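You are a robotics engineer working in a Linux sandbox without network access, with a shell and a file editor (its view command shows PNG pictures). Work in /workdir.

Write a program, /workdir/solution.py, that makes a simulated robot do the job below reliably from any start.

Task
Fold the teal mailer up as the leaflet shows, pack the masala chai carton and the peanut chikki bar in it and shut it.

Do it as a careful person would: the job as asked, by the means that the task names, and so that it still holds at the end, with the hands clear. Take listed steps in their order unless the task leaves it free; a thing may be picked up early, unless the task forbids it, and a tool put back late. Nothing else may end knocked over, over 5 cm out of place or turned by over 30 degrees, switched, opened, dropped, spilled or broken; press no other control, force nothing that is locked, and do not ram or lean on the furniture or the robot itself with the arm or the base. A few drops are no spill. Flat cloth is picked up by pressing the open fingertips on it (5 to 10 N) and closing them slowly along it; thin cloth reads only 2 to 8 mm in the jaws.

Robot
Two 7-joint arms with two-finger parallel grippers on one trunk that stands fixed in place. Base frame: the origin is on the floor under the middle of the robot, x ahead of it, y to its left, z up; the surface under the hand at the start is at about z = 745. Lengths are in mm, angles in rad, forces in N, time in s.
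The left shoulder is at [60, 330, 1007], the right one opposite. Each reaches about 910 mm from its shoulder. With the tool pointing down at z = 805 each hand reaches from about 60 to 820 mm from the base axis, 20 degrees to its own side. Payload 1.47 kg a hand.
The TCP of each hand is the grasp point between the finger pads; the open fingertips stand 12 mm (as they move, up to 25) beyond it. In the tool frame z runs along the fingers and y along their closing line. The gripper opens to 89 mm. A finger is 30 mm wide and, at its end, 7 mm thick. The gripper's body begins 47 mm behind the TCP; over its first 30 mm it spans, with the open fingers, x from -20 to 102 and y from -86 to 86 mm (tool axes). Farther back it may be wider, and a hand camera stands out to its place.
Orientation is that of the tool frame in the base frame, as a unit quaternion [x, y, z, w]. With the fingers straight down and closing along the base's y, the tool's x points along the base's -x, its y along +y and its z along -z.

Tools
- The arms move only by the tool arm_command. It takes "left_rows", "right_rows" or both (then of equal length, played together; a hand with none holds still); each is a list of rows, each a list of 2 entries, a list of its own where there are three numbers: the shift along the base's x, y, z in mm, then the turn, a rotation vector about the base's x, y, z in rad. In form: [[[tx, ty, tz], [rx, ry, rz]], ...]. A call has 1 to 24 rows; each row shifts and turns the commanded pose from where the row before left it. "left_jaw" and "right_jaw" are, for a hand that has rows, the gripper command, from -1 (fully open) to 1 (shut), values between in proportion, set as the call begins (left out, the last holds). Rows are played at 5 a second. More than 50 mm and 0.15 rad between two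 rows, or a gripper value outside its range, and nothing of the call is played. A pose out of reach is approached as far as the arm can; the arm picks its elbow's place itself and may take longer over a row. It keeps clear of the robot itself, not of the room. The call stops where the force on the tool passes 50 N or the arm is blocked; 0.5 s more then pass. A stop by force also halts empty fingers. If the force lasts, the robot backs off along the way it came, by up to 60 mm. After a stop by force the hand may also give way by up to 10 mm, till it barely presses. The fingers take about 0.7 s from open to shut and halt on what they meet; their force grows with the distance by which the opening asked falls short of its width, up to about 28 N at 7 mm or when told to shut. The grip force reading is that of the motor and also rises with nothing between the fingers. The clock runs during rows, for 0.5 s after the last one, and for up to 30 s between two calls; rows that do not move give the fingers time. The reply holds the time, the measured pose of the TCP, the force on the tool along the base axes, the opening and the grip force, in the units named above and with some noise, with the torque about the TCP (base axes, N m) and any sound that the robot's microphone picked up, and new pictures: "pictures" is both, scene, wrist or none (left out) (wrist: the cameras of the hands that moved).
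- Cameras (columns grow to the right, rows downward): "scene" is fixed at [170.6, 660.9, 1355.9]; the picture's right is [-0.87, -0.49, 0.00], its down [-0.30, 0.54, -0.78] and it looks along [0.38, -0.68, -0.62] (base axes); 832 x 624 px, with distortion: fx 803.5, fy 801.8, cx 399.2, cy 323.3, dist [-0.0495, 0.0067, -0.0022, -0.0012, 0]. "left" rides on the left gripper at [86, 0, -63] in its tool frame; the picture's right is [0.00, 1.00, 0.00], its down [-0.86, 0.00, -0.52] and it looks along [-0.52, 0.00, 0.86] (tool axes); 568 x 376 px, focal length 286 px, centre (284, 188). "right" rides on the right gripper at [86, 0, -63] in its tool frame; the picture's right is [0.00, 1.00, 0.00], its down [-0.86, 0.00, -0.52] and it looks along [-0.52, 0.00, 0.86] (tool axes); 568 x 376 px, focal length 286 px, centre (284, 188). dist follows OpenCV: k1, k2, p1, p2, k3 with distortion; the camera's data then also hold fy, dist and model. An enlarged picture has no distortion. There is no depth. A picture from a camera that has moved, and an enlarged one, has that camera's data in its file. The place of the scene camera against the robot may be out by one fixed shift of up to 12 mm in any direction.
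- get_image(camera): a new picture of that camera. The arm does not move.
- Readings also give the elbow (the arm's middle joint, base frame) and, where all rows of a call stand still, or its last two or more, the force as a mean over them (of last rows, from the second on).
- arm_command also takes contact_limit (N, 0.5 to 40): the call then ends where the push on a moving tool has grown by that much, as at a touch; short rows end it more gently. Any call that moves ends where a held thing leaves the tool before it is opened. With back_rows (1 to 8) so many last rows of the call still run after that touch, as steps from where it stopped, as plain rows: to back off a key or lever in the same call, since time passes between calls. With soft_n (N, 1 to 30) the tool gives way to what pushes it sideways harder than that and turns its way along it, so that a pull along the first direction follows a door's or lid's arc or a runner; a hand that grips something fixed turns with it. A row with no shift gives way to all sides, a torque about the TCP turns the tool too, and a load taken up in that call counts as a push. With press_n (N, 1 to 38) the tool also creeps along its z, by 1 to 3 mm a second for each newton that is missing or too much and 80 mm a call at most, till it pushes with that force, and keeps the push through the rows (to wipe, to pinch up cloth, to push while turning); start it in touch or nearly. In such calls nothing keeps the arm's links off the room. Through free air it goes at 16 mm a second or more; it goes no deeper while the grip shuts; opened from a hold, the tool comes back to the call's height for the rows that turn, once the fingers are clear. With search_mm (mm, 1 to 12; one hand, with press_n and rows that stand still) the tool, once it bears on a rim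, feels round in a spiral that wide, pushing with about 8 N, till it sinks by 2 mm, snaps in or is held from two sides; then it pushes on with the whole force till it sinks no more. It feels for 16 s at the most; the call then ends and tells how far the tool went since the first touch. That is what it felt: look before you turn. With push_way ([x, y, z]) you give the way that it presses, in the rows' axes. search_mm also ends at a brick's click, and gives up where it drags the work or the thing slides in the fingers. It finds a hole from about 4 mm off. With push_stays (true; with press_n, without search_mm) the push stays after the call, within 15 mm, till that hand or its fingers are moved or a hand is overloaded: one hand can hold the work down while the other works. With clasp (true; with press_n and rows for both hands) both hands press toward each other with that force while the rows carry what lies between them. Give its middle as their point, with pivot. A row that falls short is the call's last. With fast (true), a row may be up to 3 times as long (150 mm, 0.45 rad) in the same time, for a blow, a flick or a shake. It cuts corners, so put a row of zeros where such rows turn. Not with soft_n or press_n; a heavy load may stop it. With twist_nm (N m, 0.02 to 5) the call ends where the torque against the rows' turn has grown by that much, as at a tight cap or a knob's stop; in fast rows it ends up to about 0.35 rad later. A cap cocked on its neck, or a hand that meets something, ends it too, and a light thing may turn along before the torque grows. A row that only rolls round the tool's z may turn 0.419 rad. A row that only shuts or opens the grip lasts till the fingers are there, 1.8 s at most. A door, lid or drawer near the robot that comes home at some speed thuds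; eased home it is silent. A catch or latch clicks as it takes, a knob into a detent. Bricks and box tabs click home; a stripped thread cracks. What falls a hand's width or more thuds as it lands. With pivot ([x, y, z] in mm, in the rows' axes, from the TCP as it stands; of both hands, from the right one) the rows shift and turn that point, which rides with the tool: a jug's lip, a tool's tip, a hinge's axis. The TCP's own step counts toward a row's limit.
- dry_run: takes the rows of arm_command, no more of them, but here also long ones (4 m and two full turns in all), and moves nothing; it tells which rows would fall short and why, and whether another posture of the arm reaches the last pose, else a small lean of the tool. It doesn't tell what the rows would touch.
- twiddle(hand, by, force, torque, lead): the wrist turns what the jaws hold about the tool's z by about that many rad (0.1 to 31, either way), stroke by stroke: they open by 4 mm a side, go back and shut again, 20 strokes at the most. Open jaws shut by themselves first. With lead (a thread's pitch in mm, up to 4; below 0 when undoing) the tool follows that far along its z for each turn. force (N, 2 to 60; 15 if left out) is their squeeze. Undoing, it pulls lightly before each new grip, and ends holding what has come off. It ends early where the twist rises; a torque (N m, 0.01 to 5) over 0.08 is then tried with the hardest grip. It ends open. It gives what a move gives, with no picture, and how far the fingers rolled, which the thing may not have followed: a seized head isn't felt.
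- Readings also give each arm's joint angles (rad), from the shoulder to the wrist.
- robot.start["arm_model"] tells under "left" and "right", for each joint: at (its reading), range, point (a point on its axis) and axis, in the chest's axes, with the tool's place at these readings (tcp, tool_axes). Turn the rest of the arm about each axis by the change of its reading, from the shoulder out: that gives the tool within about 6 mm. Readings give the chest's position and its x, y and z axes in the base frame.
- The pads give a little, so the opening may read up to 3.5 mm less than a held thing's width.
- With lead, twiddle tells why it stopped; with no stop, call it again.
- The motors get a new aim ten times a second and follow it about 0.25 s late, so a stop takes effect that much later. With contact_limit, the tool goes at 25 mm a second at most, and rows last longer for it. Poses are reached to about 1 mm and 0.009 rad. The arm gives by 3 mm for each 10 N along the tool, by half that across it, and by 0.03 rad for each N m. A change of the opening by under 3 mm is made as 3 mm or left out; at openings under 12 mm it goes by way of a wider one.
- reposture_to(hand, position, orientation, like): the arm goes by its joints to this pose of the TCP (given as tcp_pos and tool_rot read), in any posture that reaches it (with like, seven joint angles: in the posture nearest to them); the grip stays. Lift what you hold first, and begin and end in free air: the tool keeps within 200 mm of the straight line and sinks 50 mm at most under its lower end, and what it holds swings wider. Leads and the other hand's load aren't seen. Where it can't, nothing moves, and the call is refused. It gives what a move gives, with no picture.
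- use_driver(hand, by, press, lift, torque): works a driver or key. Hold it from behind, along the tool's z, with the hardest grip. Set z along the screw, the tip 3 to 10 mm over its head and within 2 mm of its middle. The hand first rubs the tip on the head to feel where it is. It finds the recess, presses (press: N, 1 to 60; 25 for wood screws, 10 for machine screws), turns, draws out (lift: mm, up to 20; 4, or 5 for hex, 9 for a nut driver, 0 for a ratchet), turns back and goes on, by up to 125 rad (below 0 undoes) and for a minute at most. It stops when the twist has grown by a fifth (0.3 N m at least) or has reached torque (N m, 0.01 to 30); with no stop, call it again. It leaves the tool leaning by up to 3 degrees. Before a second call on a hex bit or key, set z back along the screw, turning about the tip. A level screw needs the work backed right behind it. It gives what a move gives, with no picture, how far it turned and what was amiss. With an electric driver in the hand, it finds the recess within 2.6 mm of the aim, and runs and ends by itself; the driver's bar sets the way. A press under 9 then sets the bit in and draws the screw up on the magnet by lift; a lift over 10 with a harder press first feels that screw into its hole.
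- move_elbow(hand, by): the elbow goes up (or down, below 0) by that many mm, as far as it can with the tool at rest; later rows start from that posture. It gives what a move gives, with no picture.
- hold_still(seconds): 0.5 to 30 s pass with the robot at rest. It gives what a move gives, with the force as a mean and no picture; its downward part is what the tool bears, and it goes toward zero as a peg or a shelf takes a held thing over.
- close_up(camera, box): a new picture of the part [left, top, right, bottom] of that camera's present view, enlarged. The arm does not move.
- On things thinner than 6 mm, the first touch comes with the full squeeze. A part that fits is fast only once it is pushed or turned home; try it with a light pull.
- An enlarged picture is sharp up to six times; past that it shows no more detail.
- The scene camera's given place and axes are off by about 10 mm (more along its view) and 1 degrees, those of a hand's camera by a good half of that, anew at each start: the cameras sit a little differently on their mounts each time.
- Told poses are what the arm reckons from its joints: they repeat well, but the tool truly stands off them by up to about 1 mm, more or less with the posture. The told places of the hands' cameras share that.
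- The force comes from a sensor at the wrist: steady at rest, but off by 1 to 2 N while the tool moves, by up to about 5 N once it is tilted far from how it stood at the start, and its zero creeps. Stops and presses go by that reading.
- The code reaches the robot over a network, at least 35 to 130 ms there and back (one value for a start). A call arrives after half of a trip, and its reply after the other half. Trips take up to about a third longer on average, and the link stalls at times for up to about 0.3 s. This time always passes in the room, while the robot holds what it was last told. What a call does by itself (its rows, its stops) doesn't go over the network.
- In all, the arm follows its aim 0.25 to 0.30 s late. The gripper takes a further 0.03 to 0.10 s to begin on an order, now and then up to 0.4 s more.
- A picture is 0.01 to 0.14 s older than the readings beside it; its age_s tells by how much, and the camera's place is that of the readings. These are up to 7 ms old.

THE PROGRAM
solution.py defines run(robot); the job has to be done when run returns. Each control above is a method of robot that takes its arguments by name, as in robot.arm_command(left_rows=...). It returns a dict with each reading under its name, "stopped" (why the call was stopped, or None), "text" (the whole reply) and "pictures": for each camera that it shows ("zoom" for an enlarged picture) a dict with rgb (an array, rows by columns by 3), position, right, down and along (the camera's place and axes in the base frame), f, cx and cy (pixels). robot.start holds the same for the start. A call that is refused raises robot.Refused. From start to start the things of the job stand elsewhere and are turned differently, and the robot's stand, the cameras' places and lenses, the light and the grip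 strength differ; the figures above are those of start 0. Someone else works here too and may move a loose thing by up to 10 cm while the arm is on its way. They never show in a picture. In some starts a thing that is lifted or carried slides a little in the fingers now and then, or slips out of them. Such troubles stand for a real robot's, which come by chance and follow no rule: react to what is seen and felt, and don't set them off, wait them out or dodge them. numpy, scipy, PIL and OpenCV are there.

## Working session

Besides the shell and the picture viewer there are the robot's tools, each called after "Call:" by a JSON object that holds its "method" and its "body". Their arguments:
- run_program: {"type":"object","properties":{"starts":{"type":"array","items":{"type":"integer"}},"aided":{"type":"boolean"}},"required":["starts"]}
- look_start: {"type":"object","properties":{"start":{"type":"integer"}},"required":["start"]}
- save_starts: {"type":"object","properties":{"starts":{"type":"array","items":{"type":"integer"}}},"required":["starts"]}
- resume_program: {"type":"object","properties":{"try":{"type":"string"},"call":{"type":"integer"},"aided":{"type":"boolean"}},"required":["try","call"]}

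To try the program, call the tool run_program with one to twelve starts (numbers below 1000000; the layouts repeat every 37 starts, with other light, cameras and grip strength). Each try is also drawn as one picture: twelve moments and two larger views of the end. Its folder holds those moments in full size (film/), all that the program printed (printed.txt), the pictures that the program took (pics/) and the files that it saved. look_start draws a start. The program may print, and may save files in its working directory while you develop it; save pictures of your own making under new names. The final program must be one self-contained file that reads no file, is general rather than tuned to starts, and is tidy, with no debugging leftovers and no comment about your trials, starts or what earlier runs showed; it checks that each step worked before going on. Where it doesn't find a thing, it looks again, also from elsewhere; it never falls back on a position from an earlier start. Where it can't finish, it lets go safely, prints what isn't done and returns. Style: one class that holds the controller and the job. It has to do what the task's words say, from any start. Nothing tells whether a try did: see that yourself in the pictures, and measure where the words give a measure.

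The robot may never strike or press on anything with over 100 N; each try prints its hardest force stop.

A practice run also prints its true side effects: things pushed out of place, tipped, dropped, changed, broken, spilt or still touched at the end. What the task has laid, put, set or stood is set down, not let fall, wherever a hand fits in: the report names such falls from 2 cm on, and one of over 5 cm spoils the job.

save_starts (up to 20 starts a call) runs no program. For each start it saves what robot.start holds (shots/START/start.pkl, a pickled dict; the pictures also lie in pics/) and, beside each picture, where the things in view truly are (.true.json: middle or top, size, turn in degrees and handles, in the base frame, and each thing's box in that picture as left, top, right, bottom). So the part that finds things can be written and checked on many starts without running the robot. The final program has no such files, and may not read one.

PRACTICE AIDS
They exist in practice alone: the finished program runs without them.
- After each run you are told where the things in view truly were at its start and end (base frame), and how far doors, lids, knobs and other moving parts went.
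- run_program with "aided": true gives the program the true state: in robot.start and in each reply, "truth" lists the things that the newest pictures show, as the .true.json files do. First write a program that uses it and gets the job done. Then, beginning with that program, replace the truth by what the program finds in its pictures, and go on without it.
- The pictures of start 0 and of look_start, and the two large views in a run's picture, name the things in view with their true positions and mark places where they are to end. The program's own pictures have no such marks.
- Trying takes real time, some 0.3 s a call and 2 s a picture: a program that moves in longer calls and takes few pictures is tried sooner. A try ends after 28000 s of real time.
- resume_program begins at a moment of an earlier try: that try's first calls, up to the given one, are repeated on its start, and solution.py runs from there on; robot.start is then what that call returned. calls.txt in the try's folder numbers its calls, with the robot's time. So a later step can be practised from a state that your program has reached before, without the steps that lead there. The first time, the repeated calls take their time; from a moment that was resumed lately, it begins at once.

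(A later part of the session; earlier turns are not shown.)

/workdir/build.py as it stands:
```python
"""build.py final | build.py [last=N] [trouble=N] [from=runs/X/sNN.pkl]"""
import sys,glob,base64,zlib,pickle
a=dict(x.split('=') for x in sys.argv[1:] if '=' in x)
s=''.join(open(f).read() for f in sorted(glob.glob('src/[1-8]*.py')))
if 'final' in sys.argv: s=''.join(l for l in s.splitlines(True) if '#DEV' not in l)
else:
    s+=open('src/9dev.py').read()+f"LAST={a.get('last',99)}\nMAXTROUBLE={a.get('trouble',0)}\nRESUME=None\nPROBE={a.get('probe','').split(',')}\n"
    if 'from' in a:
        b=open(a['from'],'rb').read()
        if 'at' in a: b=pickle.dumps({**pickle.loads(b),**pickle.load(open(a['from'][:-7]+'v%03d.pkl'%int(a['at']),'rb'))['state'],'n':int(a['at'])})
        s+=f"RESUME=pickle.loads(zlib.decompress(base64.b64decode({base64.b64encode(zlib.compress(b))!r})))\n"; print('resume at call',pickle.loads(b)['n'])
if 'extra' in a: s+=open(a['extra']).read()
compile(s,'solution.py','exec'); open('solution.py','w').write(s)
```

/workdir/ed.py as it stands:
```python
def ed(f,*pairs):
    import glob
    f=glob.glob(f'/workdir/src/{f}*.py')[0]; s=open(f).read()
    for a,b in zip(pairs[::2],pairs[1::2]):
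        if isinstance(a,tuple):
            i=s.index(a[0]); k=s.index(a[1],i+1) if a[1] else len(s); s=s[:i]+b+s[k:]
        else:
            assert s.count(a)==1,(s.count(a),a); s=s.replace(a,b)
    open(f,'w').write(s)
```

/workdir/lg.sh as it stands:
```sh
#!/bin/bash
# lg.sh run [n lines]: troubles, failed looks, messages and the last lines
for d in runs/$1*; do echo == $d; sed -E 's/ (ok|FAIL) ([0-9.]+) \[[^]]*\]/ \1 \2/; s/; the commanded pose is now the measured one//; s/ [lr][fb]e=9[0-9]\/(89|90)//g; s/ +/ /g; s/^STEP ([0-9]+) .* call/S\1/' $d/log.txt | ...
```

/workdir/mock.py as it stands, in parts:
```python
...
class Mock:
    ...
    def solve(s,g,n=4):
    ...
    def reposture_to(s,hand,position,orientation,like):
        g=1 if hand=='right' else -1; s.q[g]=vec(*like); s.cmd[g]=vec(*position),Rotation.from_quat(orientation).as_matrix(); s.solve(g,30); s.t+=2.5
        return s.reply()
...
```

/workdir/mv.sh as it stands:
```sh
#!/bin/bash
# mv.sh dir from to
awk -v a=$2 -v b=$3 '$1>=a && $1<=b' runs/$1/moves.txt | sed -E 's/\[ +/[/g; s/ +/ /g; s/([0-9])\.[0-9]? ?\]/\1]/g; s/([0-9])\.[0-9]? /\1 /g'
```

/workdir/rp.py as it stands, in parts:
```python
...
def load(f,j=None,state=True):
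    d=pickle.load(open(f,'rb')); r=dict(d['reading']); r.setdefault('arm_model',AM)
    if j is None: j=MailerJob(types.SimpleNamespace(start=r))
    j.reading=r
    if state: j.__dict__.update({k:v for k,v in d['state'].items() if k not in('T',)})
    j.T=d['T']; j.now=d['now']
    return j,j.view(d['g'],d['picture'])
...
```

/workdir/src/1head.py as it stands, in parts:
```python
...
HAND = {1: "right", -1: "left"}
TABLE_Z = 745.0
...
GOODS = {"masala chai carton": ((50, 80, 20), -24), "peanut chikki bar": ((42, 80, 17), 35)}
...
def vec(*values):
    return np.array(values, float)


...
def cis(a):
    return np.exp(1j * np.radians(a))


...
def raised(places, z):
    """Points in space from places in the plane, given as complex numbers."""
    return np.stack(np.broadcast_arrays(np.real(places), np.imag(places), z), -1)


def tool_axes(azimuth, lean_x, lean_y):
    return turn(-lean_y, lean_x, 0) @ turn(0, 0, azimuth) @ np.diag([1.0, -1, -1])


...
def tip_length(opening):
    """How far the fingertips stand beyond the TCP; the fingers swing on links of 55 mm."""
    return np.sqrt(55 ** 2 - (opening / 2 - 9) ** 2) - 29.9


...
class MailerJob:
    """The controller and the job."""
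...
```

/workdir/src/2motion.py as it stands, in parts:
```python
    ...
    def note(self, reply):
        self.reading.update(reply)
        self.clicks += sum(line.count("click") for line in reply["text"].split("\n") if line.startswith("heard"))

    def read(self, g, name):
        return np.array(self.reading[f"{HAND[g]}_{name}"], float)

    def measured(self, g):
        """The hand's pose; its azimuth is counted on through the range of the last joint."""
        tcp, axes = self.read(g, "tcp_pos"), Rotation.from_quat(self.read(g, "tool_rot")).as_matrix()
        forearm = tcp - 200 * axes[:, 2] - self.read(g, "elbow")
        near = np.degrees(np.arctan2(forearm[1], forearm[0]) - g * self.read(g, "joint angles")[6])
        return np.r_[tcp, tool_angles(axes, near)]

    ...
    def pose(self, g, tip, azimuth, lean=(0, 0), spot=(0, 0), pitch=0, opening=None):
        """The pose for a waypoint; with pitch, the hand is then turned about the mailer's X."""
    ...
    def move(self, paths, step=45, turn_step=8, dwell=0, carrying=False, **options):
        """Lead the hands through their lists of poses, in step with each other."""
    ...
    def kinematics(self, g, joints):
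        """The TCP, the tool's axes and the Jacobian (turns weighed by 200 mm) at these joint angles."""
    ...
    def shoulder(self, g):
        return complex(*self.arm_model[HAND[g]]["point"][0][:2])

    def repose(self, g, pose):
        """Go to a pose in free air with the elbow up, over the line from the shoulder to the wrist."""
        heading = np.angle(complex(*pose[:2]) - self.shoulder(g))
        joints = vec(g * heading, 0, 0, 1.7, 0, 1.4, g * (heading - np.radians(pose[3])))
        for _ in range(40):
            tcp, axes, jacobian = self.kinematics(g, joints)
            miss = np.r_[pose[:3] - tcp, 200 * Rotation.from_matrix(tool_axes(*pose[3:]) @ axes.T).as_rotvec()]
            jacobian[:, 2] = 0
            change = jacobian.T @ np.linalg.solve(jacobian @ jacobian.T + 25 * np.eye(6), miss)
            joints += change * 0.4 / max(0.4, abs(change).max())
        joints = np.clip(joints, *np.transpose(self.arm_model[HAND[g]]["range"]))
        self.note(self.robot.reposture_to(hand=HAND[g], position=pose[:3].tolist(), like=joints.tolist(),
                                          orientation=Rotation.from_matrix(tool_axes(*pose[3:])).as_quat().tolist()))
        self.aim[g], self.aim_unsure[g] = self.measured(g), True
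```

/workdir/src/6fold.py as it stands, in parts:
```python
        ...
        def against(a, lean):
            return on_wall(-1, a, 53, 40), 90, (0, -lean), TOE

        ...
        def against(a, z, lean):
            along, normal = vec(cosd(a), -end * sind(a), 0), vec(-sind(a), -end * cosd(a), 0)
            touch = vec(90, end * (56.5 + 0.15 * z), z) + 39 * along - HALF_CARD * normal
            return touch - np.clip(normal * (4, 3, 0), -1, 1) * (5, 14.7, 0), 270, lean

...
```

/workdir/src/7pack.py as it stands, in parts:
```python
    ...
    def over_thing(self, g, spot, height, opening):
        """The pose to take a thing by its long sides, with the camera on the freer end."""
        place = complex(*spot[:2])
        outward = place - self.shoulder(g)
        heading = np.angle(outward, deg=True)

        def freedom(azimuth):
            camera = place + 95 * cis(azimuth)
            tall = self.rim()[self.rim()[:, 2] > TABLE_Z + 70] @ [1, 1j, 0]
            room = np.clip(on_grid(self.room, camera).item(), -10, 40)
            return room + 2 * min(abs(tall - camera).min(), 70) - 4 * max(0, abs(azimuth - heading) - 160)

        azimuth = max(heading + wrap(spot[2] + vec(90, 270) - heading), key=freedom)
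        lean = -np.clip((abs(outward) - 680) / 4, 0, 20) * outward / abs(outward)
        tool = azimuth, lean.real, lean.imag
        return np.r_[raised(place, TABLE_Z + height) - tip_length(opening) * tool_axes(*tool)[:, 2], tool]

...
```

View /workdir/runs/074_start55/pics/228_scene.png

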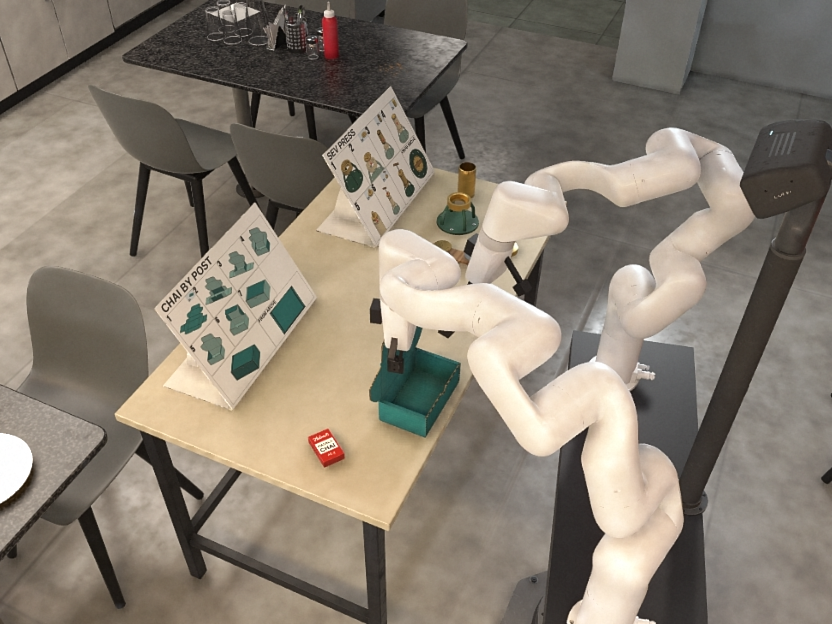

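```bash
cd /workdir && cat rp.py | head -40; cat > t20.py <<'E'
import pickle,sys,numpy as np
sys.argv=['x']
import importlib.util
exec(''.join(open(f).read() for f in sorted(__import__('glob').glob('src/[1-8]*.py'))))
np.set_printoptions(precision=2,suppress=True,linewidth=200)
for s,k in [(54,11),(55,11),(63,12),(65,11)]:
    st=pickle.load(open(f'runs/074_start{s}/s{k}.pkl','rb'))
    j=MailerJob.__new__(MailerJob); j.__dict__.update(st); j.reading={'chest position':[0,0,1007]}
    name=list(GOODS)[k-11]; g=1 if k==12 else -1
    p=j.over_thing(g,j.goods[name],260,GOODS[name][0][0])
    print(s,j.goods[name],j.place,p,abs(complex(*p[:2])-j.shoulder(g)),np.angle(complex(*p[:2])-j.shoulder(g),deg=True))
    print({k:(v.get('centre'),v.get('yaw'),v.get('size')) for k,v in st['T'].items() if 'leaf' in k or 'press' in k})
print(np.array(j.arm_model['left']['range']).T)
E
python3 t20.py
```

```text
"""replay helpers"""
import glob,pickle,types,sys,time
import numpy as np, cv2
np.set_printoptions(precision=1,suppress=True,linewidth=200)
exec(''.join(open(f).read() for f in sorted(glob.glob('/workdir/src/[1-8]*.py'))))
AM=pickle.load(open('/workdir/shots/0/start.pkl','rb'))['arm_model']
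def load(f,j=None,state=True):
    d=pickle.load(open(f,'rb')); r=dict(d['reading']); r.setdefault('arm_model',AM)
    if j is None: j=MailerJob(types.SimpleNamespace(start=r))
    j.reading=r
    if state: j.__dict__.update({k:v for k,v in d['state'].items() if k not in('T',)})
    j.T=d['T']; j.now=d['now']
    return j,j.view(d['g'],d['picture'])
def draw(j,v,k=1.5):
    im=cv2.resize(np.uint8(v['rgb']*(0.5+0.5*v['clear'][...,None])),None,fx=k,fy=k)
    for c in j.folded(CORNERS):
        p=(j.project(v,c[len(c)//2:])+.5)*k-.5
        cv2.polylines(im,[np.int32(p*8)],True,(255,0,255),1,cv2.LINE_AA,3)
    return im
def save(ims,n=2):
    ims=list(ims)
    while len(ims)%n: ims.append(ims[0]*0)
    cv2.imwrite('/workdir/v/a.png',np.vstack([np.hstack(ims[i:i+n]) for i in range(0,len(ims),n)])[...,::-1])
def survey(d):
    j=None;V=[]
    for f in sorted(glob.glob(d+'/v*.pkl'))[:10]:
        j,v=load(f,j,False); V.append(v)
    j.search(V[:8],range(0,360,4)); j.fit(V[:8],True); j.fit(V,True)
    for n in GOODS: j.goods[n]=j.find_thing(V,n)
    j.map_table(V); return j,V
def roommap(j,V):
    im=np.zeros(TABLE_GRID.shape+(3,),np.float32)
    for v in V[:8]:
        m=j.from_above(v,v['clear'],TABLE_GRID)>.99; im[m]=j.from_above(v,v['rgb'],TABLE_GRID)[m]
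    im[j.room<0]=im[j.room<0]*.6+[0,0,100]; im[abs(j.inside_edge(TABLE_GRID))<1.3]=(255,0,0); return im[::-1,::-1]
54 [743.58 334.85  47.99] [502.75  -0.86 277.82] [ 743.23  334.85 1027.72  -42.01   -0.9    -0.01] 683.2433103560969 0.4067326731051864
{'press cap': ([593.0, -570.0, 793.0], 9.0, [70.0, 60.0, 96.0]), 'press piston': ([633.0, -660.0, 760.0], 9.0, [45.0, 45.0, 31.0])}
55 [667.36  37.04  41.52] [ 495.46 -151.48  256.94] [ 667.36   37.04 1027.72  131.52    0.      0.  ] 674.3277588939824 -25.750268934408435
{'press cap': ([366.0, -746.0, 793.0], -13.0, [70.0, 60.0, 96.0])}
63 [ 746.49 -258.97  136.29] [ 530.72 -103.3   263.98] [ 745.44 -259.08 1028.75 -133.71   -2.52   -0.26] 689.0973235427475 5.907261454781617
{'press cap': ([491.0, -636.0, 793.0], -5.0, [70.0, 60.0, 96.0]), 'press piston': ([508.0, -733.0, 760.0], -5.0, [45.0, 45.0, 31.0])}
65 [730.8  133.19 125.54] [528.41 -56.11 256.46] [ 728.99  133.72 1027.64   35.54   -4.58    1.34] 697.191220634649 -16.351570805349162
{}
[[-3.05 -2.02 -3.05 -0.05 -3.05 -1.66 -3.05]
 [ 3.05  2.06  3.05  3.16  3.05  3.11  3.05]]
```

```bash
cd /workdir && cat >> t20.py <<'E'
def ik(j,g,pose):
    heading = np.angle(complex(*pose[:2]) - j.shoulder(g))
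    joints = vec(g * heading, 0, 0, 1.7, 0, 1.4, g * (heading - np.radians(pose[3])))
    for _ in range(80):
        tcp, axes, jacobian = j.kinematics(g, joints)
        miss = np.r_[pose[:3] - tcp, 200 * Rotation.from_matrix(tool_axes(*pose[3:]) @ axes.T).as_rotvec()]
        jacobian[:, 2] = 0
        change = jacobian.T @ np.linalg.solve(jacobian @ jacobian.T + 25 * np.eye(6), miss)
        joints += change * 0.4 / max(0.4, abs(change).max())
    return joints,np.linalg.norm(miss)
print(np.array(j.arm_model['left']['point']), j.arm_model['left']['tcp'])
g=-1
for h in (4,110,180,260,330):
  for lean in (0,10,20):
    out=[]
    for r in range(600,900,20):
        tool=(0,-lean,0)
        p=np.r_[raised(j.shoulder(g)+r,TABLE_Z+h)-tip_length(50)*tool_axes(*tool)[:,2],tool]
        q,m=ik(j,g,p); out.append(f'{r}:{q[3]:.2f}' if m<1 else '')
    print(h,lean,' '.join(out))
E
python3 t20.py | tail -24
```

```text
[[-3.05 -2.02 -3.05 -0.05 -3.05 -1.66 -3.05]
 [ 3.05  2.06  3.05  3.16  3.05  3.11  3.05]]
[[ 60.  330.    0. ]
 [ 60.  330.    0. ]
 [102.7 332.1 289.9]
 [146.8 359.9 283.2]
 [443.9 545.6 259.9]
 [443.9 545.6 259.9]
 [507.7 587.  163. ]] [507.7, 587.0, 13.2]
4 0 600:1.67 620:1.56 640:1.44 660:1.30 680:1.15 700:0.96 720:0.64        
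4 10 600:1.89 620:1.80 640:1.70 660:1.59 680:1.47 700:1.34 720:1.20 740:1.02 760:0.76      
4 20 600:2.07 620:1.98 640:1.89 660:1.80 680:1.70 700:1.59 720:1.48 740:1.35 760:1.21 780:1.03 800:0.78    
110 0 600:1.60 620:1.48 640:1.36 660:1.22 680:1.05 700:0.82         
110 10 600:1.84 620:1.75 640:1.65 660:1.54 680:1.42 700:1.28 720:1.13 740:0.93 760:0.58      
110 20 600:2.05 620:1.96 640:1.87 660:1.78 680:1.68 700:1.57 720:1.45 740:1.32 760:1.17 780:0.99 800:0.72    
180 0 600:1.48 620:1.36 640:1.23 660:1.07 680:0.85          
180 10 600:1.75 620:1.65 640:1.55 660:1.43 680:1.31 700:1.16 720:0.98 740:0.71       
180 20 600:1.97 620:1.89 640:1.80 660:1.70 680:1.60 700:1.49 720:1.37 740:1.23 760:1.06 780:0.84     
260 0 600:1.27 620:1.13 640:0.96 660:0.69           
260 10 600:1.58 620:1.48 640:1.36 660:1.23 680:1.08 700:0.88 720:0.47        
260 20 600:1.83 620:1.74 640:1.65 660:1.55 680:1.44 700:1.32 720:1.18 740:1.01 760:0.78      
330 0 600:0.97 620:0.73             
330 10 600:1.36 620:1.24 640:1.10 660:0.93 680:0.66          
330 20 600:1.65 620:1.56 640:1.46 660:1.35 680:1.22 700:1.08 720:0.89 740:0.53       
```

```bash
cd /workdir && cp -r src src_074 && python3 - <<'E'
from ed import ed
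ed('2','''    def repose(self, g, pose):
        """Go to a pose in free air with the elbow up, over the line from the shoulder to the wrist."""
        heading = np.angle(complex(*pose[:2]) - self.shoulder(g))
''','''    def overreach(self, g, pose):
        """By how much a pose lies farther out than the arm reaches with ease."""
        x, y, z = pose[:3] - 260 * tool_axes(*pose[3:])[:, 2]
        return abs(complex(x, y) - self.shoulder(g)) - 76 - np.sqrt(625 ** 2 - (z - self.reading["chest position"][2]) ** 2)

    def repose(self, g, pose):
        """Go to a pose in free air, or as near as the arm reaches, with the elbow up."""
        heading = np.angle(complex(*pose[:2]) - self.shoulder(g))
        pose = pose - max(0, self.overreach(g, pose)) * vec(np.cos(heading), np.sin(heading), 0, 0, 0, 0)
''',
('''        self.note(self.robot.reposture_to(''',None),
'''        orientation = Rotation.from_matrix(tool_axes(*pose[3:])).as_quat()
        try:
            self.note(self.robot.reposture_to(hand=HAND[g], position=pose[:3].tolist(),
                                              orientation=orientation.tolist(), like=joints.tolist()))
            self.aim[g], self.aim_unsure[g] = self.measured(g), True
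        except self.robot.Refused:
            self.move({g: [pose]})

''')
ed('7','''        lean = -np.clip((abs(outward) - 680) / 4, 0, 20) * outward / abs(outward)
''','''        stretch = self.overreach(g, np.r_[raised(place, TABLE_Z + height + tip_length(opening)), 0, 0, 0])
        lean = -np.clip((stretch + 20) / 4.3, 0, 20 + height / 25) * cis(heading)
''','''        outward = place - self.shoulder(g)
        heading = np.angle(outward, deg=True)
''','''        heading = np.angle(place - self.shoulder(g), deg=True)
''')
E
tail -5 src/2motion.py; python3 build.py from=runs/074_start54/s11.pkl last=13 trouble=2
```

```text
                                              orientation=orientation.tolist(), like=joints.tolist()))
            self.aim[g], self.aim_unsure[g] = self.measured(g), True
        except self.robot.Refused:
            self.move({g: [pose]})

resume at call 183
```

Call:
{"method": "resume_program", "body": {"try": "074_start54", "call": 183, "aided": true}}

```text
start 54: the program ran to its end; ended at 445 s after 60 calls; force stops 0; side effects: none; picture: runs/075_start54/film.png
truly, at the start (base frame, mm): teal mailer middle [575.0, 19.0, 746.0], turned -99.0 degrees; masala chai carton middle [744.0, 335.0, 755.0], turned 49.0 degrees; teal mailer inside top [579.0, 18.0, 748.0], turned -99.0 degrees; peanut chikki bar middle [786.0, -186.0, 753.0], turned -90.0 degrees; press cap middle [593.0, -570.0, 793.0], turned 9.0 degrees; press piston middle [633.0, -660.0, 760.0], turned 9.0 degrees; gram flour dough middle [670.0, -765.0, 781.0], turned 9.0 degrees; dough saucer middle [670.0, -765.0, 749.0], turned 9.0 degrees; steel gathiya die middle [648.0, -475.0, 767.0], turned 9.0 degrees; die rest middle [694.0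, -468.0, 755.0], turned -81.0 degrees
truly, at the end (base frame, mm): teal mailer middle [503.0, -2.0, 746.0], turned -82.0 degrees; masala chai carton middle [497.0, 20.0, 758.0], turned -82.0 degrees; teal mailer inside top [506.0, -2.0, 748.0], turned -82.0 degrees; peanut chikki bar middle [507.0, -36.0, 756.0], turned 97.0 degrees; teal mailer left lid wing middle [546.0, 110.0, 865.0], turned to -0.2 degrees (shut 90.0, open 0.0); teal mailer left wall top middle [490.0, 87.0, 810.0], turned to 84.8 degrees (shut 90.0, open 0.0); teal mailer left front ear middle [459.0, 83.0, 777.0], turned to 89.6 degrees (shut 90.0, open 0.0); teal mailer left outer wall middle [489.0, 90.0, 778.0], turned to 89.6 degrees (shut 90.0, open 0.0); teal mailer left inner wall middle [490.0, 83.0, 779.0], turned to 94.6 degrees (shut 90.0, open 0.0); teal mailer tuck flap middle [563.0, 6.0, 947.0], turned to -0.2 degrees (shut 90.0, open 0.0); teal mailer lid middle [561.0, 6.0, 864.0], turned to -1.2 degrees (shut 90.0, open 0.0); teal mailer front wall middle [447.0, -10.0, 778.0], turned to 90.1 degrees (shut 90.0, open 0.0); teal mailer right lid wing middle [575.0, -98.0, 865.0], turned to 1.4 degrees (shut 90.0, open 0.0); teal mailer back wall middle [559.0, 6.0, 778.0], turned to 89.5 degrees (shut 90.0, open 0.0); teal mailer right wall top middle [515.0, -92.0, 810.0], turned to 86.0 degrees (shut 90.0, open 0.0); teal mailer right front ear middle [484.0, -96.0, 777.0], turned to 89.5 degrees (shut 90.0, open 0.0)
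truly, parts that move: teal mailer left front ear turns from 90 (shut) to 0 (open) degrees: -0 at the start, -22.5 to 162.4 on the way, 89.6 at the end; teal mailer front wall turns from 90 (shut) to 0 (open) degrees: 0 at the start, 0 to 144.6 on the way, 90.1 at the end; teal mailer left outer wall turns from 90 (shut) to 0 (open) degrees: -0 at the start, -0 to 90.5 on the way, 89.6 at the end; teal mailer left wall top turns from 90 (shut) to 0 (open) degrees: 0 at the start, 0 to 99.1 on the way, 84.8 at the end; teal mailer left inner wall turns from 90 (shut) to 0 (open) degrees: 0 at the start, 0 to 109 on the way, 94.6 at the end; teal mailer right front ear turns from 90 (shut) to 0 (open) degrees: -0 at the start, -22.5 to 161.8 on the way, 89.5 at the end; teal mailer right inner wall turns from 90 (shut) to 0 (open) degrees: 0 at the start, 0 to 108.8 on the way, 93.4 at the end; teal mailer right wall top turns from 90 (shut) to 0 (open) degrees: 0 at the start, -0.3 to 99.2 on the way, 86 at the end
stopped at step 14
```

```bash
cd /workdir && ./lg.sh 075 12; ./mv.sh runs/074_start60 28 50; grep -E "^(30|33|34|35|36) " runs/074_start60/q.txt; for d in runs/074_*; do echo $d $(grep "fold_front" $d/moves.txt | sed -n 4p | cut -c1-150); done
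```

```text
== runs/075_start54
S12  sight 217 [ 786. -185. 89.6] [[0.38, 786.0, -185.0, 90.0], [0.37, 785.0, -185.0, 90.0], [0.36, 785.0, -185.0, 90.0]] ([786.0, -186.0, 753.0], 90.0, 0)
S12  look 222 l ok 0.93 [502.8 -1.8 278.2] err [ 0.1 -0.8 -0.2 0. ] F=88/90 B=89/nan rT=93/86 lT=92/85 lI=86/95
S12  look 224 l ok 0.91 [502.6 -1.8 278.1] err [ 0.1 -0.7 -0.1 0. ] F=88/nan B=89/nan rT=93/86 rI=86/93 lT=92/85
S12  look 226 l ok 0.92 [502.7 -1.6 278.1] err [ 0.3 -0.8 -0.1 0. ] F=88/nan B=89/nan rT=93/86 rI=86/93 lT=92/85
S12  look 228 l ok 0.91 [502.9 -1.8 278.2] err [ 0.1 -0.9 -0.2 0. ] F=88/nan B=89/nan rT=93/86 rI=86/93 lT=92/85
S12  look 230 l ok 0.91 [502.8 -1.8 278.2] err [ 0.1 -0.8 -0.2 0. ] F=88/90 B=89/90 rT=92/86 rI=86/93 lT=92/85 lI=86/95
S12  sight 235 [508.9 -36.9 97.6] [[0.36, 509.0, -37.0, 98.0], [0.36, 509.0, -37.0, 98.0], [0.36, 509.0, -37.0, 98.0]] ([507.0, -36.0, 756.0], 97.0, 0)
S13 S13 236 t 438.4
S13  look 239 l ok 0.92 [502.9 -1.8 278.2] err [ 0.2 0. -0.2 0. ] F=88/nan B=89/nan rT=92/86 rI=86/93 lT=92/85 lI=86/95
S13  sight 241 [498.7 21.8 98.3] [[0.37, 499.0, 22.0, 98.0], [0.37, 499.0, 22.0, 98.0], [0.37, 499.0, 22.0, 98.0]] ([497.0, 20.0, 758.0], 98.0, 0)
S13  sight 242 [508.1 -33.4 97. ] [[0.35, 509.0, -33.0, 97.0], [0.35, 508.0, -33.0, 97.0], [0.35, 508.0, -34.0, 97.0]] ([507.0, -36.0, 756.0], 97.0, 0)
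S14 S14 243 t 445.4
30 hold 801 [ 0.5  0.2 -0.1  1.7  0.   1.2  0.3] [ 154. -290. 1287.] [ 0.4  0.4  0.1  2.2  1.1  0.5 -0.6] [ 218.  262. 1250.]
33 fold_front 860 [ 0.4  0.1  0.5  2.6 -1.3  0.4  2. ] [ 111. -285. 1297.] [ 0.4  0.4  0.1  2.2  1.1  0.5 -0.6] [ 218.  262. 1250.]
34 fold_front 862 [ 0.2  0.2  0.5  2.4 -0.6  0.4  1.2] [ 144. -286. 1289.] [ 0.4  0.4  0.1  2.2  1.1  0.5 -0.6] [ 218.  262. 1250.]
35 fold_front 863 [ 0.2  0.2  0.5  2.3 -0.5  0.5  1.1] [ 170. -284. 1280.] [ 0.4  0.4  0.1  2.2  1.2  0.5 -0.6] [ 218.  263. 1250.]
runs/074_start54 35 60.4 fold_front 863 r[27.3 29.9 3.9] F[-1.3 -0.9 20.8] w0.0 l[ 39.3 -27.6 30.2] F[-1.6 -4.2 7.1] w0.0
runs/074_start55 35 62.6 fold_front 863 r[ 39.6 -26.8 29.4] F[ 1.2 -6.4 7. ] w0.0 l[27.7 29.6 3.9] F[-0.3 0.5 20.3] w0.0
runs/074_start57 35 51.0 fold_front 863 r[27.8 29.7 4. ] F[-0.9 0.3 21.3] w0.0 l[ 39.2 -26.9 29.9] F[-2.6 -6. 7.1] w0.0
runs/074_start59 35 55.8 fold_front 863 r[26.6 30.4 3.7] F[-1.6 -1.1 20. ] w0.0 l[ 39.2 -26.5 29.5] F[-1.9 -5.5 7.5] w0.0
runs/074_start60 35 46.0 fold_front 863 r[ 39. -27. 33.2] F[ 0.6 -2.5 5.7] w0.0 l[29. 31.2 4. ] F[ 0.5 -0.2 1.5] w0.3
runs/074_start61 35 58.2 fold_front 863 r[28.4 30.7 4.7] F[-0.4 -0.8 20.9] w0.0 l[ 38.5 -26.8 29.5] F[-1.9 -6. 7. ] w0.0
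runs/074_start62 35 57.5 fold_front 863 r[26.9 29.8 3.4] F[-1.6 -0.3 20.6] w0.0 l[ 39.6 -27.5 28.4] F[-0.5 -6.3 7.6] w0.0
runs/074_start63 35 57.7 fold_front 863 r[ 39.1 -26. 29.8] F[ 2. -6.3 6.9] w0.0 l[27.6 30.5 4.1] F[ 0.1 -0.3 21.5] w0.0
runs/074_start65 35 58.0 fold_front 863 r[ 39.2 -27.3 29.7] F[ 2.5 -5.1 7.7] w0.0 l[27.1 29.2 3.7] F[ 0.8 -1.2 21.8] w0.0
runs/074_start66 35 61.6 fold_front 863 r[27.3 28.4 2.9] F[-1.4 0. 19.7] w0.0 l[ 39.1 -28.2 29.3] F[-0.6 -5.5 7.3] w0.0
runs/074_start67 35 51.0 fold_front 863 r[28.1 28.5 2.6] F[-1.1 -1.9 21.9] w0.0 l[ 39.5 -26.7 30.5] F[-1.5 -5.9 7.1] w0.0
runs/074_start68 35 52.0 fold_front 863 r[27.9 29.3 3.9] F[-0.2 -0.5 21.8] w0.0 l[ 39.8 -26.7 29.5] F[-1.9 -6.1 7.4] w0.0awk: fatal: cannot open file `runs/runs/074_start60/moves.txt' for reading: No such file or directory
```

```bash
cd /workdir && ./mv.sh 074_start60 29 52; python3 - <<'E'
from ed import ed
ed('6','against(150, 10), step=3, dwell=20)','against(150, 10), step=2, dwell=20)')
E
python3 build.py from=runs/074_start60/s02.pkl last=2 trouble=0
```

```text
29 34 hold 799 r[145 89 234] F[-0 0 -0] w0 l[26 30 9] F[0 0 -0] w0.0
30 36 hold 801 r[145 89 235] F[-0 0 0] w0 l[27 29 3] F[-0 -2 21] w0.0
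32 39 fold_front 859 r[40 -141 17] F[-0 0 0] w0 l[28 29 3] F[-0 -2 22] w0.0
33 41 fold_front 860 r[40 -96 35] F[-0 -2 -2] w0 l[28 29 3] F[0 -1 21] w0.0
34 43 fold_front 862 r[40 -44 43] F[0 -3 0] w0 l[28 30 3] F[0 -1 20] w0.0
35 46 fold_front 863 r[39 -27 33] F[0 -2 5] w0 l[29 31 4] F[0 -0 1] w0.3
37 47 let_go 1286 r[39 -48 139] F[0 0 0] w0 l[28 30 4] F[-0 0 3] w0.0
38 48 release 838 r[39 -48 138] F[0 -0 0] w0 l[48 33 87] F[0 0 -0] w0.0
39 50 park 745 r[174 10 235] F[-0 0 0] w0 l[48 33 87] F[-0 0 0] w0.0
40 52 repose 330 r[175 9 235] F[0 0 0] w0 l[48 33 87] F[-0 -0 0] w0.0
42 54 park 745 r[144 90 234] F[0 0 0] w0 l[46 29 87] F[-0 0 0] w0.0
43 56 repose 330 r[144 89 235] F[-0 0 0] w0 l[46 29 87] F[-0 -0 0] w0.0
44 58 park 745 r[144 89 235] F[-0 0 0] w0 l[144 90 236] F[-0 -0 0] w0.0
46 61 hold 799 r[144 90 234] F[0 0 0] w0 l[26 30 9] F[-0 -0 -0] w0.0
47 63 hold 801 r[144 90 235] F[0 0 0] w0 l[28 29 2] F[-1 -2 22] w1.2
49 66 fold_front 859 r[39 -148 4] F[0 0 0] w0 l[30 29 2] F[-1 -2 21] w1.2
50 67 fold_front 860 r[39 -94 37] F[0 -0 0] w0 l[30 29 2] F[-1 -2 21] w1.2
51 68 fold_front 862 r[40 -43 43] F[0 -1 0] w0 l[30 29 2] F[-1 -2 22] w1.2
52 74 fold_front 863 r[40 -27 28] F[2 -6 7] w0 l[30 29 2] F[-1 -2 21] w1.2
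resume at call 25
```

Call:
{"method": "resume_program", "body": {"try": "074_start60", "call": 25, "aided": true}}

```text
start 60: the program ran to its end; ended at 56 s after 15 calls; force stops 0; side effects: gift box is still touched; picture: runs/076_start60/film.png
truly, at the start (base frame, mm): teal mailer middle [534.0, 1.0, 746.0], turned -83.0 degrees; masala chai carton middle [489.0, 298.0, 755.0], turned 132.0 degrees; teal mailer inside top [538.0, 2.0, 748.0], turned -83.0 degrees; peanut chikki bar middle [522.0, -315.0, 753.0], turned 162.0 degrees; teal mailer right front ear middle [461.0, -123.0, 746.0], turned to -0.0 degrees (shut 90.0, open 0.0); teal mailer left front ear middle [435.0, 105.0, 746.0], turned to -0.0 degrees (shut 90.0, open 0.0); teal mailer right outer wall middle [548.0, -123.0, 746.0], turned to -0.0 degrees (shut 90.0, open 0.0); teal mailer right wall top middle [552.0, -158.0, 746.0], turned to 0.0 degrees (shut 90.0, open 0.0); teal mailer left wall top middle [516.0, 160.0, 746.0], turned to 0.0 degrees (shut 90.0, open 0.0); teal mailer left outer wall middle [520.0, 125.0, 746.0], turned to -0.0 degrees (shut 90.0, open 0.0); teal mailer left inner wall middle [512.0, 194.0, 746.0], turned to 0.0 degrees (shut 90.0, open 0.0); teal mailer right inner wall middle [556.0, -192.0, 746.0], turned to 0.0 degrees (shut 90.0, open 0.0); teal mailer front wall middle [447.0, -9.0, 746.0], turned to 0.0 degrees (shut 90.0, open 0.0); teal mailer left back ear middle [607.0, 125.0, 746.0], turned to 0.0 degrees (shut 90.0, open 0.0); teal mailer right back ear middle [633.0, -103.0, 746.0], turned to 0.0 degrees (shut 90.0, open 0.0); teal mailer back wall middle [622.0, 11.0, 746.0], turned to -0.0 degrees (shut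 90.0, open 0.0)
truly, at the end (base frame, mm): teal mailer middle [466.0, -2.0, 746.0], turned -89.0 degrees; masala chai carton middle [489.0, 298.0, 755.0], turned 132.0 degrees; teal mailer inside top [470.0, -2.0, 748.0], turned -89.0 degrees; peanut chikki bar middle [522.0, -315.0, 753.0], turned 162.0 degrees; teal mailer back wall middle [555.0, -1.0, 747.0], turned to 0.0 degrees (shut 90.0, open 0.0); teal mailer left outer wall middle [465.0, 123.0, 747.0], turned to 0.0 degrees (shut 90.0, open 0.0); teal mailer left back ear middle [552.0, 114.0, 747.0], turned to 0.0 degrees (shut 90.0, open 0.0); teal mailer front wall middle [407.0, -3.0, 778.0], turned to 84.1 degrees (shut 90.0, open 0.0); teal mailer left front ear middle [402.0, 112.0, 776.0], turned to -9.3 degrees (shut 90.0, open 0.0); teal mailer left wall top middle [465.0, 158.0, 747.0], turned to 0.1 degrees (shut 90.0, open 0.0); teal mailer lid middle [641.0, 0.0, 747.0], turned to -0.0 degrees (shut 90.0, open 0.0); teal mailer left inner wall middle [464.0, 192.0, 747.0], turned to -0.0 degrees (shut 90.0, open 0.0); teal mailer left lid wing middle [640.0, 105.0, 747.0], turned to 0.0 degrees (shut 90.0, open 0.0); teal mailer right back ear middle [554.0, -116.0, 747.0], turned to 0.0 degrees (shut 90.0, open 0.0); teal mailer right outer wall middle [468.0, -127.0, 747.0], turned to 0.0 degrees (shut 90.0, open 0.0); teal mailer right front ear middle [404.0, -117.0, 776.0], turned to -9.3 degrees (shut 90.0, open 0.0)
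truly, parts that move: teal mailer right front ear turns from 90 (shut) to 0 (open) degrees: -0 at the start, -24.6 to -0 on the way, -9.3 at the end; teal mailer left front ear turns from 90 (shut) to 0 (open) degrees: -0 at the start, -24.6 to -0 on the way, -9.3 at the end; teal mailer right outer wall turns from 90 (shut) to 0 (open) degrees: -0 at the start, -0 to -0 on the way, 0 at the end; teal mailer right wall top turns from 90 (shut) to 0 (open) degrees: 0 at the start, 0 to 0.1 on the way, 0.1 at the end; teal mailer left wall top turns from 90 (shut) to 0 (open) degrees: 0 at the start, 0 to 0.1 on the way, 0.1 at the end; teal mailer left outer wall turns from 90 (shut) to 0 (open) degrees: -0 at the start, -0 to -0 on the way, 0 at the end; teal mailer left inner wall turns from 90 (shut) to 0 (open) degrees: 0 at the start, 0 to 0 on the way, -0 at the end; teal mailer right inner wall turns from 90 (shut) to 0 (open) degrees: 0 at the start, 0 to 0 on the way, 0 at the end
stopped at step 3
```

```bash
cd /workdir && for d in runs/074_* runs/070_*; do echo -n "${d#runs/} "; awk '/^STEP/{s=$2; if(s>=4&&s<=9) printf "| "} / look/{ if(s>=4&&s<=9){ for(i=1;i<=NF;i++) if($i~/^B=/) printf "%s%s ", substr($i,3), ($4=="FAIL"?"!":"")}}' $d/log.txt; echo; done; cat t13.py | head -30
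```

```text
074_start54 | 26/26 90/89 | 90/nan 90/89 80/79 | 80/79 80/79 | 81/79 80/79 84/83 | 84/83 85/84 | 84/nan 83/83 89/88 89/88 
074_start55 | 26/26 90/90 | 90/nan 90/90 81/80 | 80/80 80/80 | 81/80 80/80 82/82 | 83/82 83/82 | 83/nan 82/82 89/89 89/88 
074_start57 | 27/26 92/91 | 92/nan 92/91 92/79! 92/79! 92/79! 92/79! 97/79 | 80/79 79/79 | 81/79 81/79 85/83 | 85/83 86/84 | 84/nan 84/83 92/90 90/88 
074_start59 | 26/26 91/90 | 91/nan 91/90 91/82! 84/82 | 84/82! 84/82! 83/82 83/82 | 83/82 83/82 84/83 | 84/83 84/83 | 84/nan 83/82 90/89 90/88 
074_start60 | 26/25 26/25 90/90 | 90/nan 90/89 80/80 | 80/80 80/80 | 82/80 81/80 82/82 | 82/82 83/82 | 82/nan 81/81 89/88 89/88 
074_start61 | 26/26 91/90 | 91/nan 91/90 83/81 | 83/81 83/81 | 82/81 81/81 82/82 | 82/82 84/84 | 86/nan 83/83 90/89 89/88 
074_start62 | 26/26 92/91 | 91/nan 92/90 83/81 | 83/81 83/81 | 82/81 81/81 84/84 | 84/84 84/84 | 85/nan 83/83 90/90 89/88 
074_start63 | 26/26 90/89 | 90/nan 90/89 80/78 | 80/78 80/78 | 80/78 79/78 82/82 | 82/82 82/82 | 83/nan 82/81 89/88 89/88 
074_start65 | 26/26 90/89 | 89/nan 89/88 78/78 | 78/78 79/78 | 80/78 79/78 84/83 | 83/83 83/83 | 84/nan 82/82 88/87 89/88 
074_start66 | 26/26 94/92 | 94/nan 94/92 94/82! 94/82! 97/82 | 97/82! 86/82 85/84 | 85/84 84/84 84/84 | 84/84 85/85 | 86/nan 84/84 91/91 90/90 
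074_start67 | 26/26 91/90 | 90/nan 90/89 79/78 | 79/78 79/78 | 80/78 79/78 83/81 | 83/81 83/82 | 83/nan 82/81 90/88 89/88 
074_start68 | 26/26 91/90 | 90/nan 90/89 81/80 | 81/80 81/80 | 82/80 80/80 83/83 | 83/83 83/83 | 84/nan 82/82 89/88 89/88 
070_start37 | 26/26 92/91 | 93/nan 92/91 82/81 | 82/81 81/81 | 82/81 82/81 84/83 | 84/83 86/85 | 86/nan 84/84 91/90 90/88 
070_start38 | 26/25 89/88 | 89/nan 88/88 81/80 | 81/80 81/81 | 81/81 81/81 84/83 | 84/83 84/83 | 84/nan 83/82 88/87 90/88 
070_start39 | 26/26 91/90 | 91/nan 90/90 81/81 | 81/81 82/82 | 83/82 83/82 82/81 | 82/81 83/82 | 82/nan 81/81 90/89 90/88 
070_start41 | 27/26 90/89 | 90/nan 90/89 79/80 | 79/80 79/80 | 81/80 80/80 82/82 | 82/82 84/83 | 83/nan 83/82 90/88 89/88 
070_start44 | 26/26 90/89 | 90/nan 90/89 81/81 | 80/81 80/81 | 82/81 80/81 83/83 | 83/83 83/83 | 84/nan 82/82 88/88 88/88 
070_start45 | 25/25 91/90 | 92/nan 91/90 82/82 | 82/82 83/82 | 83/82 81/82 83/83 | 82/83 82/83 | 84/nan 81/82 89/89 88/88 
070_start46 | 26/26 92/90 | 91/nan 92/90 82/80 | 82/80 82/81 | 82/81 81/81 82/83 | 83/83 83/83 | 84/nan 82/82 90/89 89/88 
070_start47 | 26/26 91/89 | 90/nan 91/89 81/79 | 81/79 80/80 | 81/80 80/80 82/82 | 82/82 82/82 | 83/nan 81/81 90/89 89/88 
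070_start49 | 28/26 27/26 89/88 | 89/nan 89/88 80/80 | 80/80 80/80 | 81/80 80/80 82/83 | 83/83 83/83 | 83/nan 82/82 88/87 89/88 
070_start50 | 26/26 91/90 | 90/nan 91/89 83/81 | 82/81 82/81 | 82/81 81/81 83/84 | 83/84 84/84 | 86/nan 83/84 88/88 89/88 
070_start52 | 26/26 94/93 | 93/nan 94/92 85/81 | 84/81 84/83 | 84/83 84/83 84/83 | 84/83 84/83 | 84/nan 83/83 92/91 91/90 
070_start53 | 28/28 90/89 | 90/nan 90/89 81/81 | 81/81 81/82 | 83/82 82/82 81/81 | 81/81 82/81 | 81/nan 81/81 89/88 89/88 
from rp import *
import re,inspect,textwrap
src=''.join(open(f).read() for f in sorted(glob.glob('/workdir/src/3*.py')))
fit=textwrap.dedent(src[src.index('    def fit('):src.index('    def search(')])
exec(fit.replace('def fit','def fit2').replace('if self.folds[name]]','if self.folds[name] and name not in FIX]'))
FIX={'front':90,'back':90,**{(k,g):a for g in HAND for k,a in [('front ear',90),('back ear',90),('outer',90),('top',85),('inner',95)]}}
R=[]
for d in sorted(glob.glob('runs/070*'))[int(sys.argv[1])::2]:
    t=open(d+'/log.txt').read(); t=t[t.index('STEP 11'):]
    for n in re.findall(r'look (\d+)',t)[::2]:
        r=[]
        for mode in (0,1):
            j,v=load(f'{d}/v{int(n):03d}.pkl'); m=j.T['teal mailer']
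            if 'teal mailer' not in j.now: break
            if mode: j.folds.update(FIX); fit2(j,[v])
            else: j.fit([v])
            r+=[*j.to_mailer(vec(*m['centre']))[:2],wrap(m['yaw']-j.place[2]),j.agreement]
        if r: R.append(r)
R=np.array(R); np.set_printoptions(precision=2); print(len(R),R.mean(0),R.std(0),abs(R).max(0),R.min(0),sep='\n')
```

```bash
cd /workdir && python3 - <<'E'
from ed import ed
ed('6','''                     against(115, 12, (15, -8)), against(140, 10, (12, -8)), against(160, 9, (10, -9))]
''','''                     against(115, 12, (15, -8)), against(140, 10, (12, -8)), against(160, 9, (10, -9))]
            self.folds["back"] = min(self.folds["back"], 82)
''')
E
python3 build.py trouble=9
```

```text
(no output)
```

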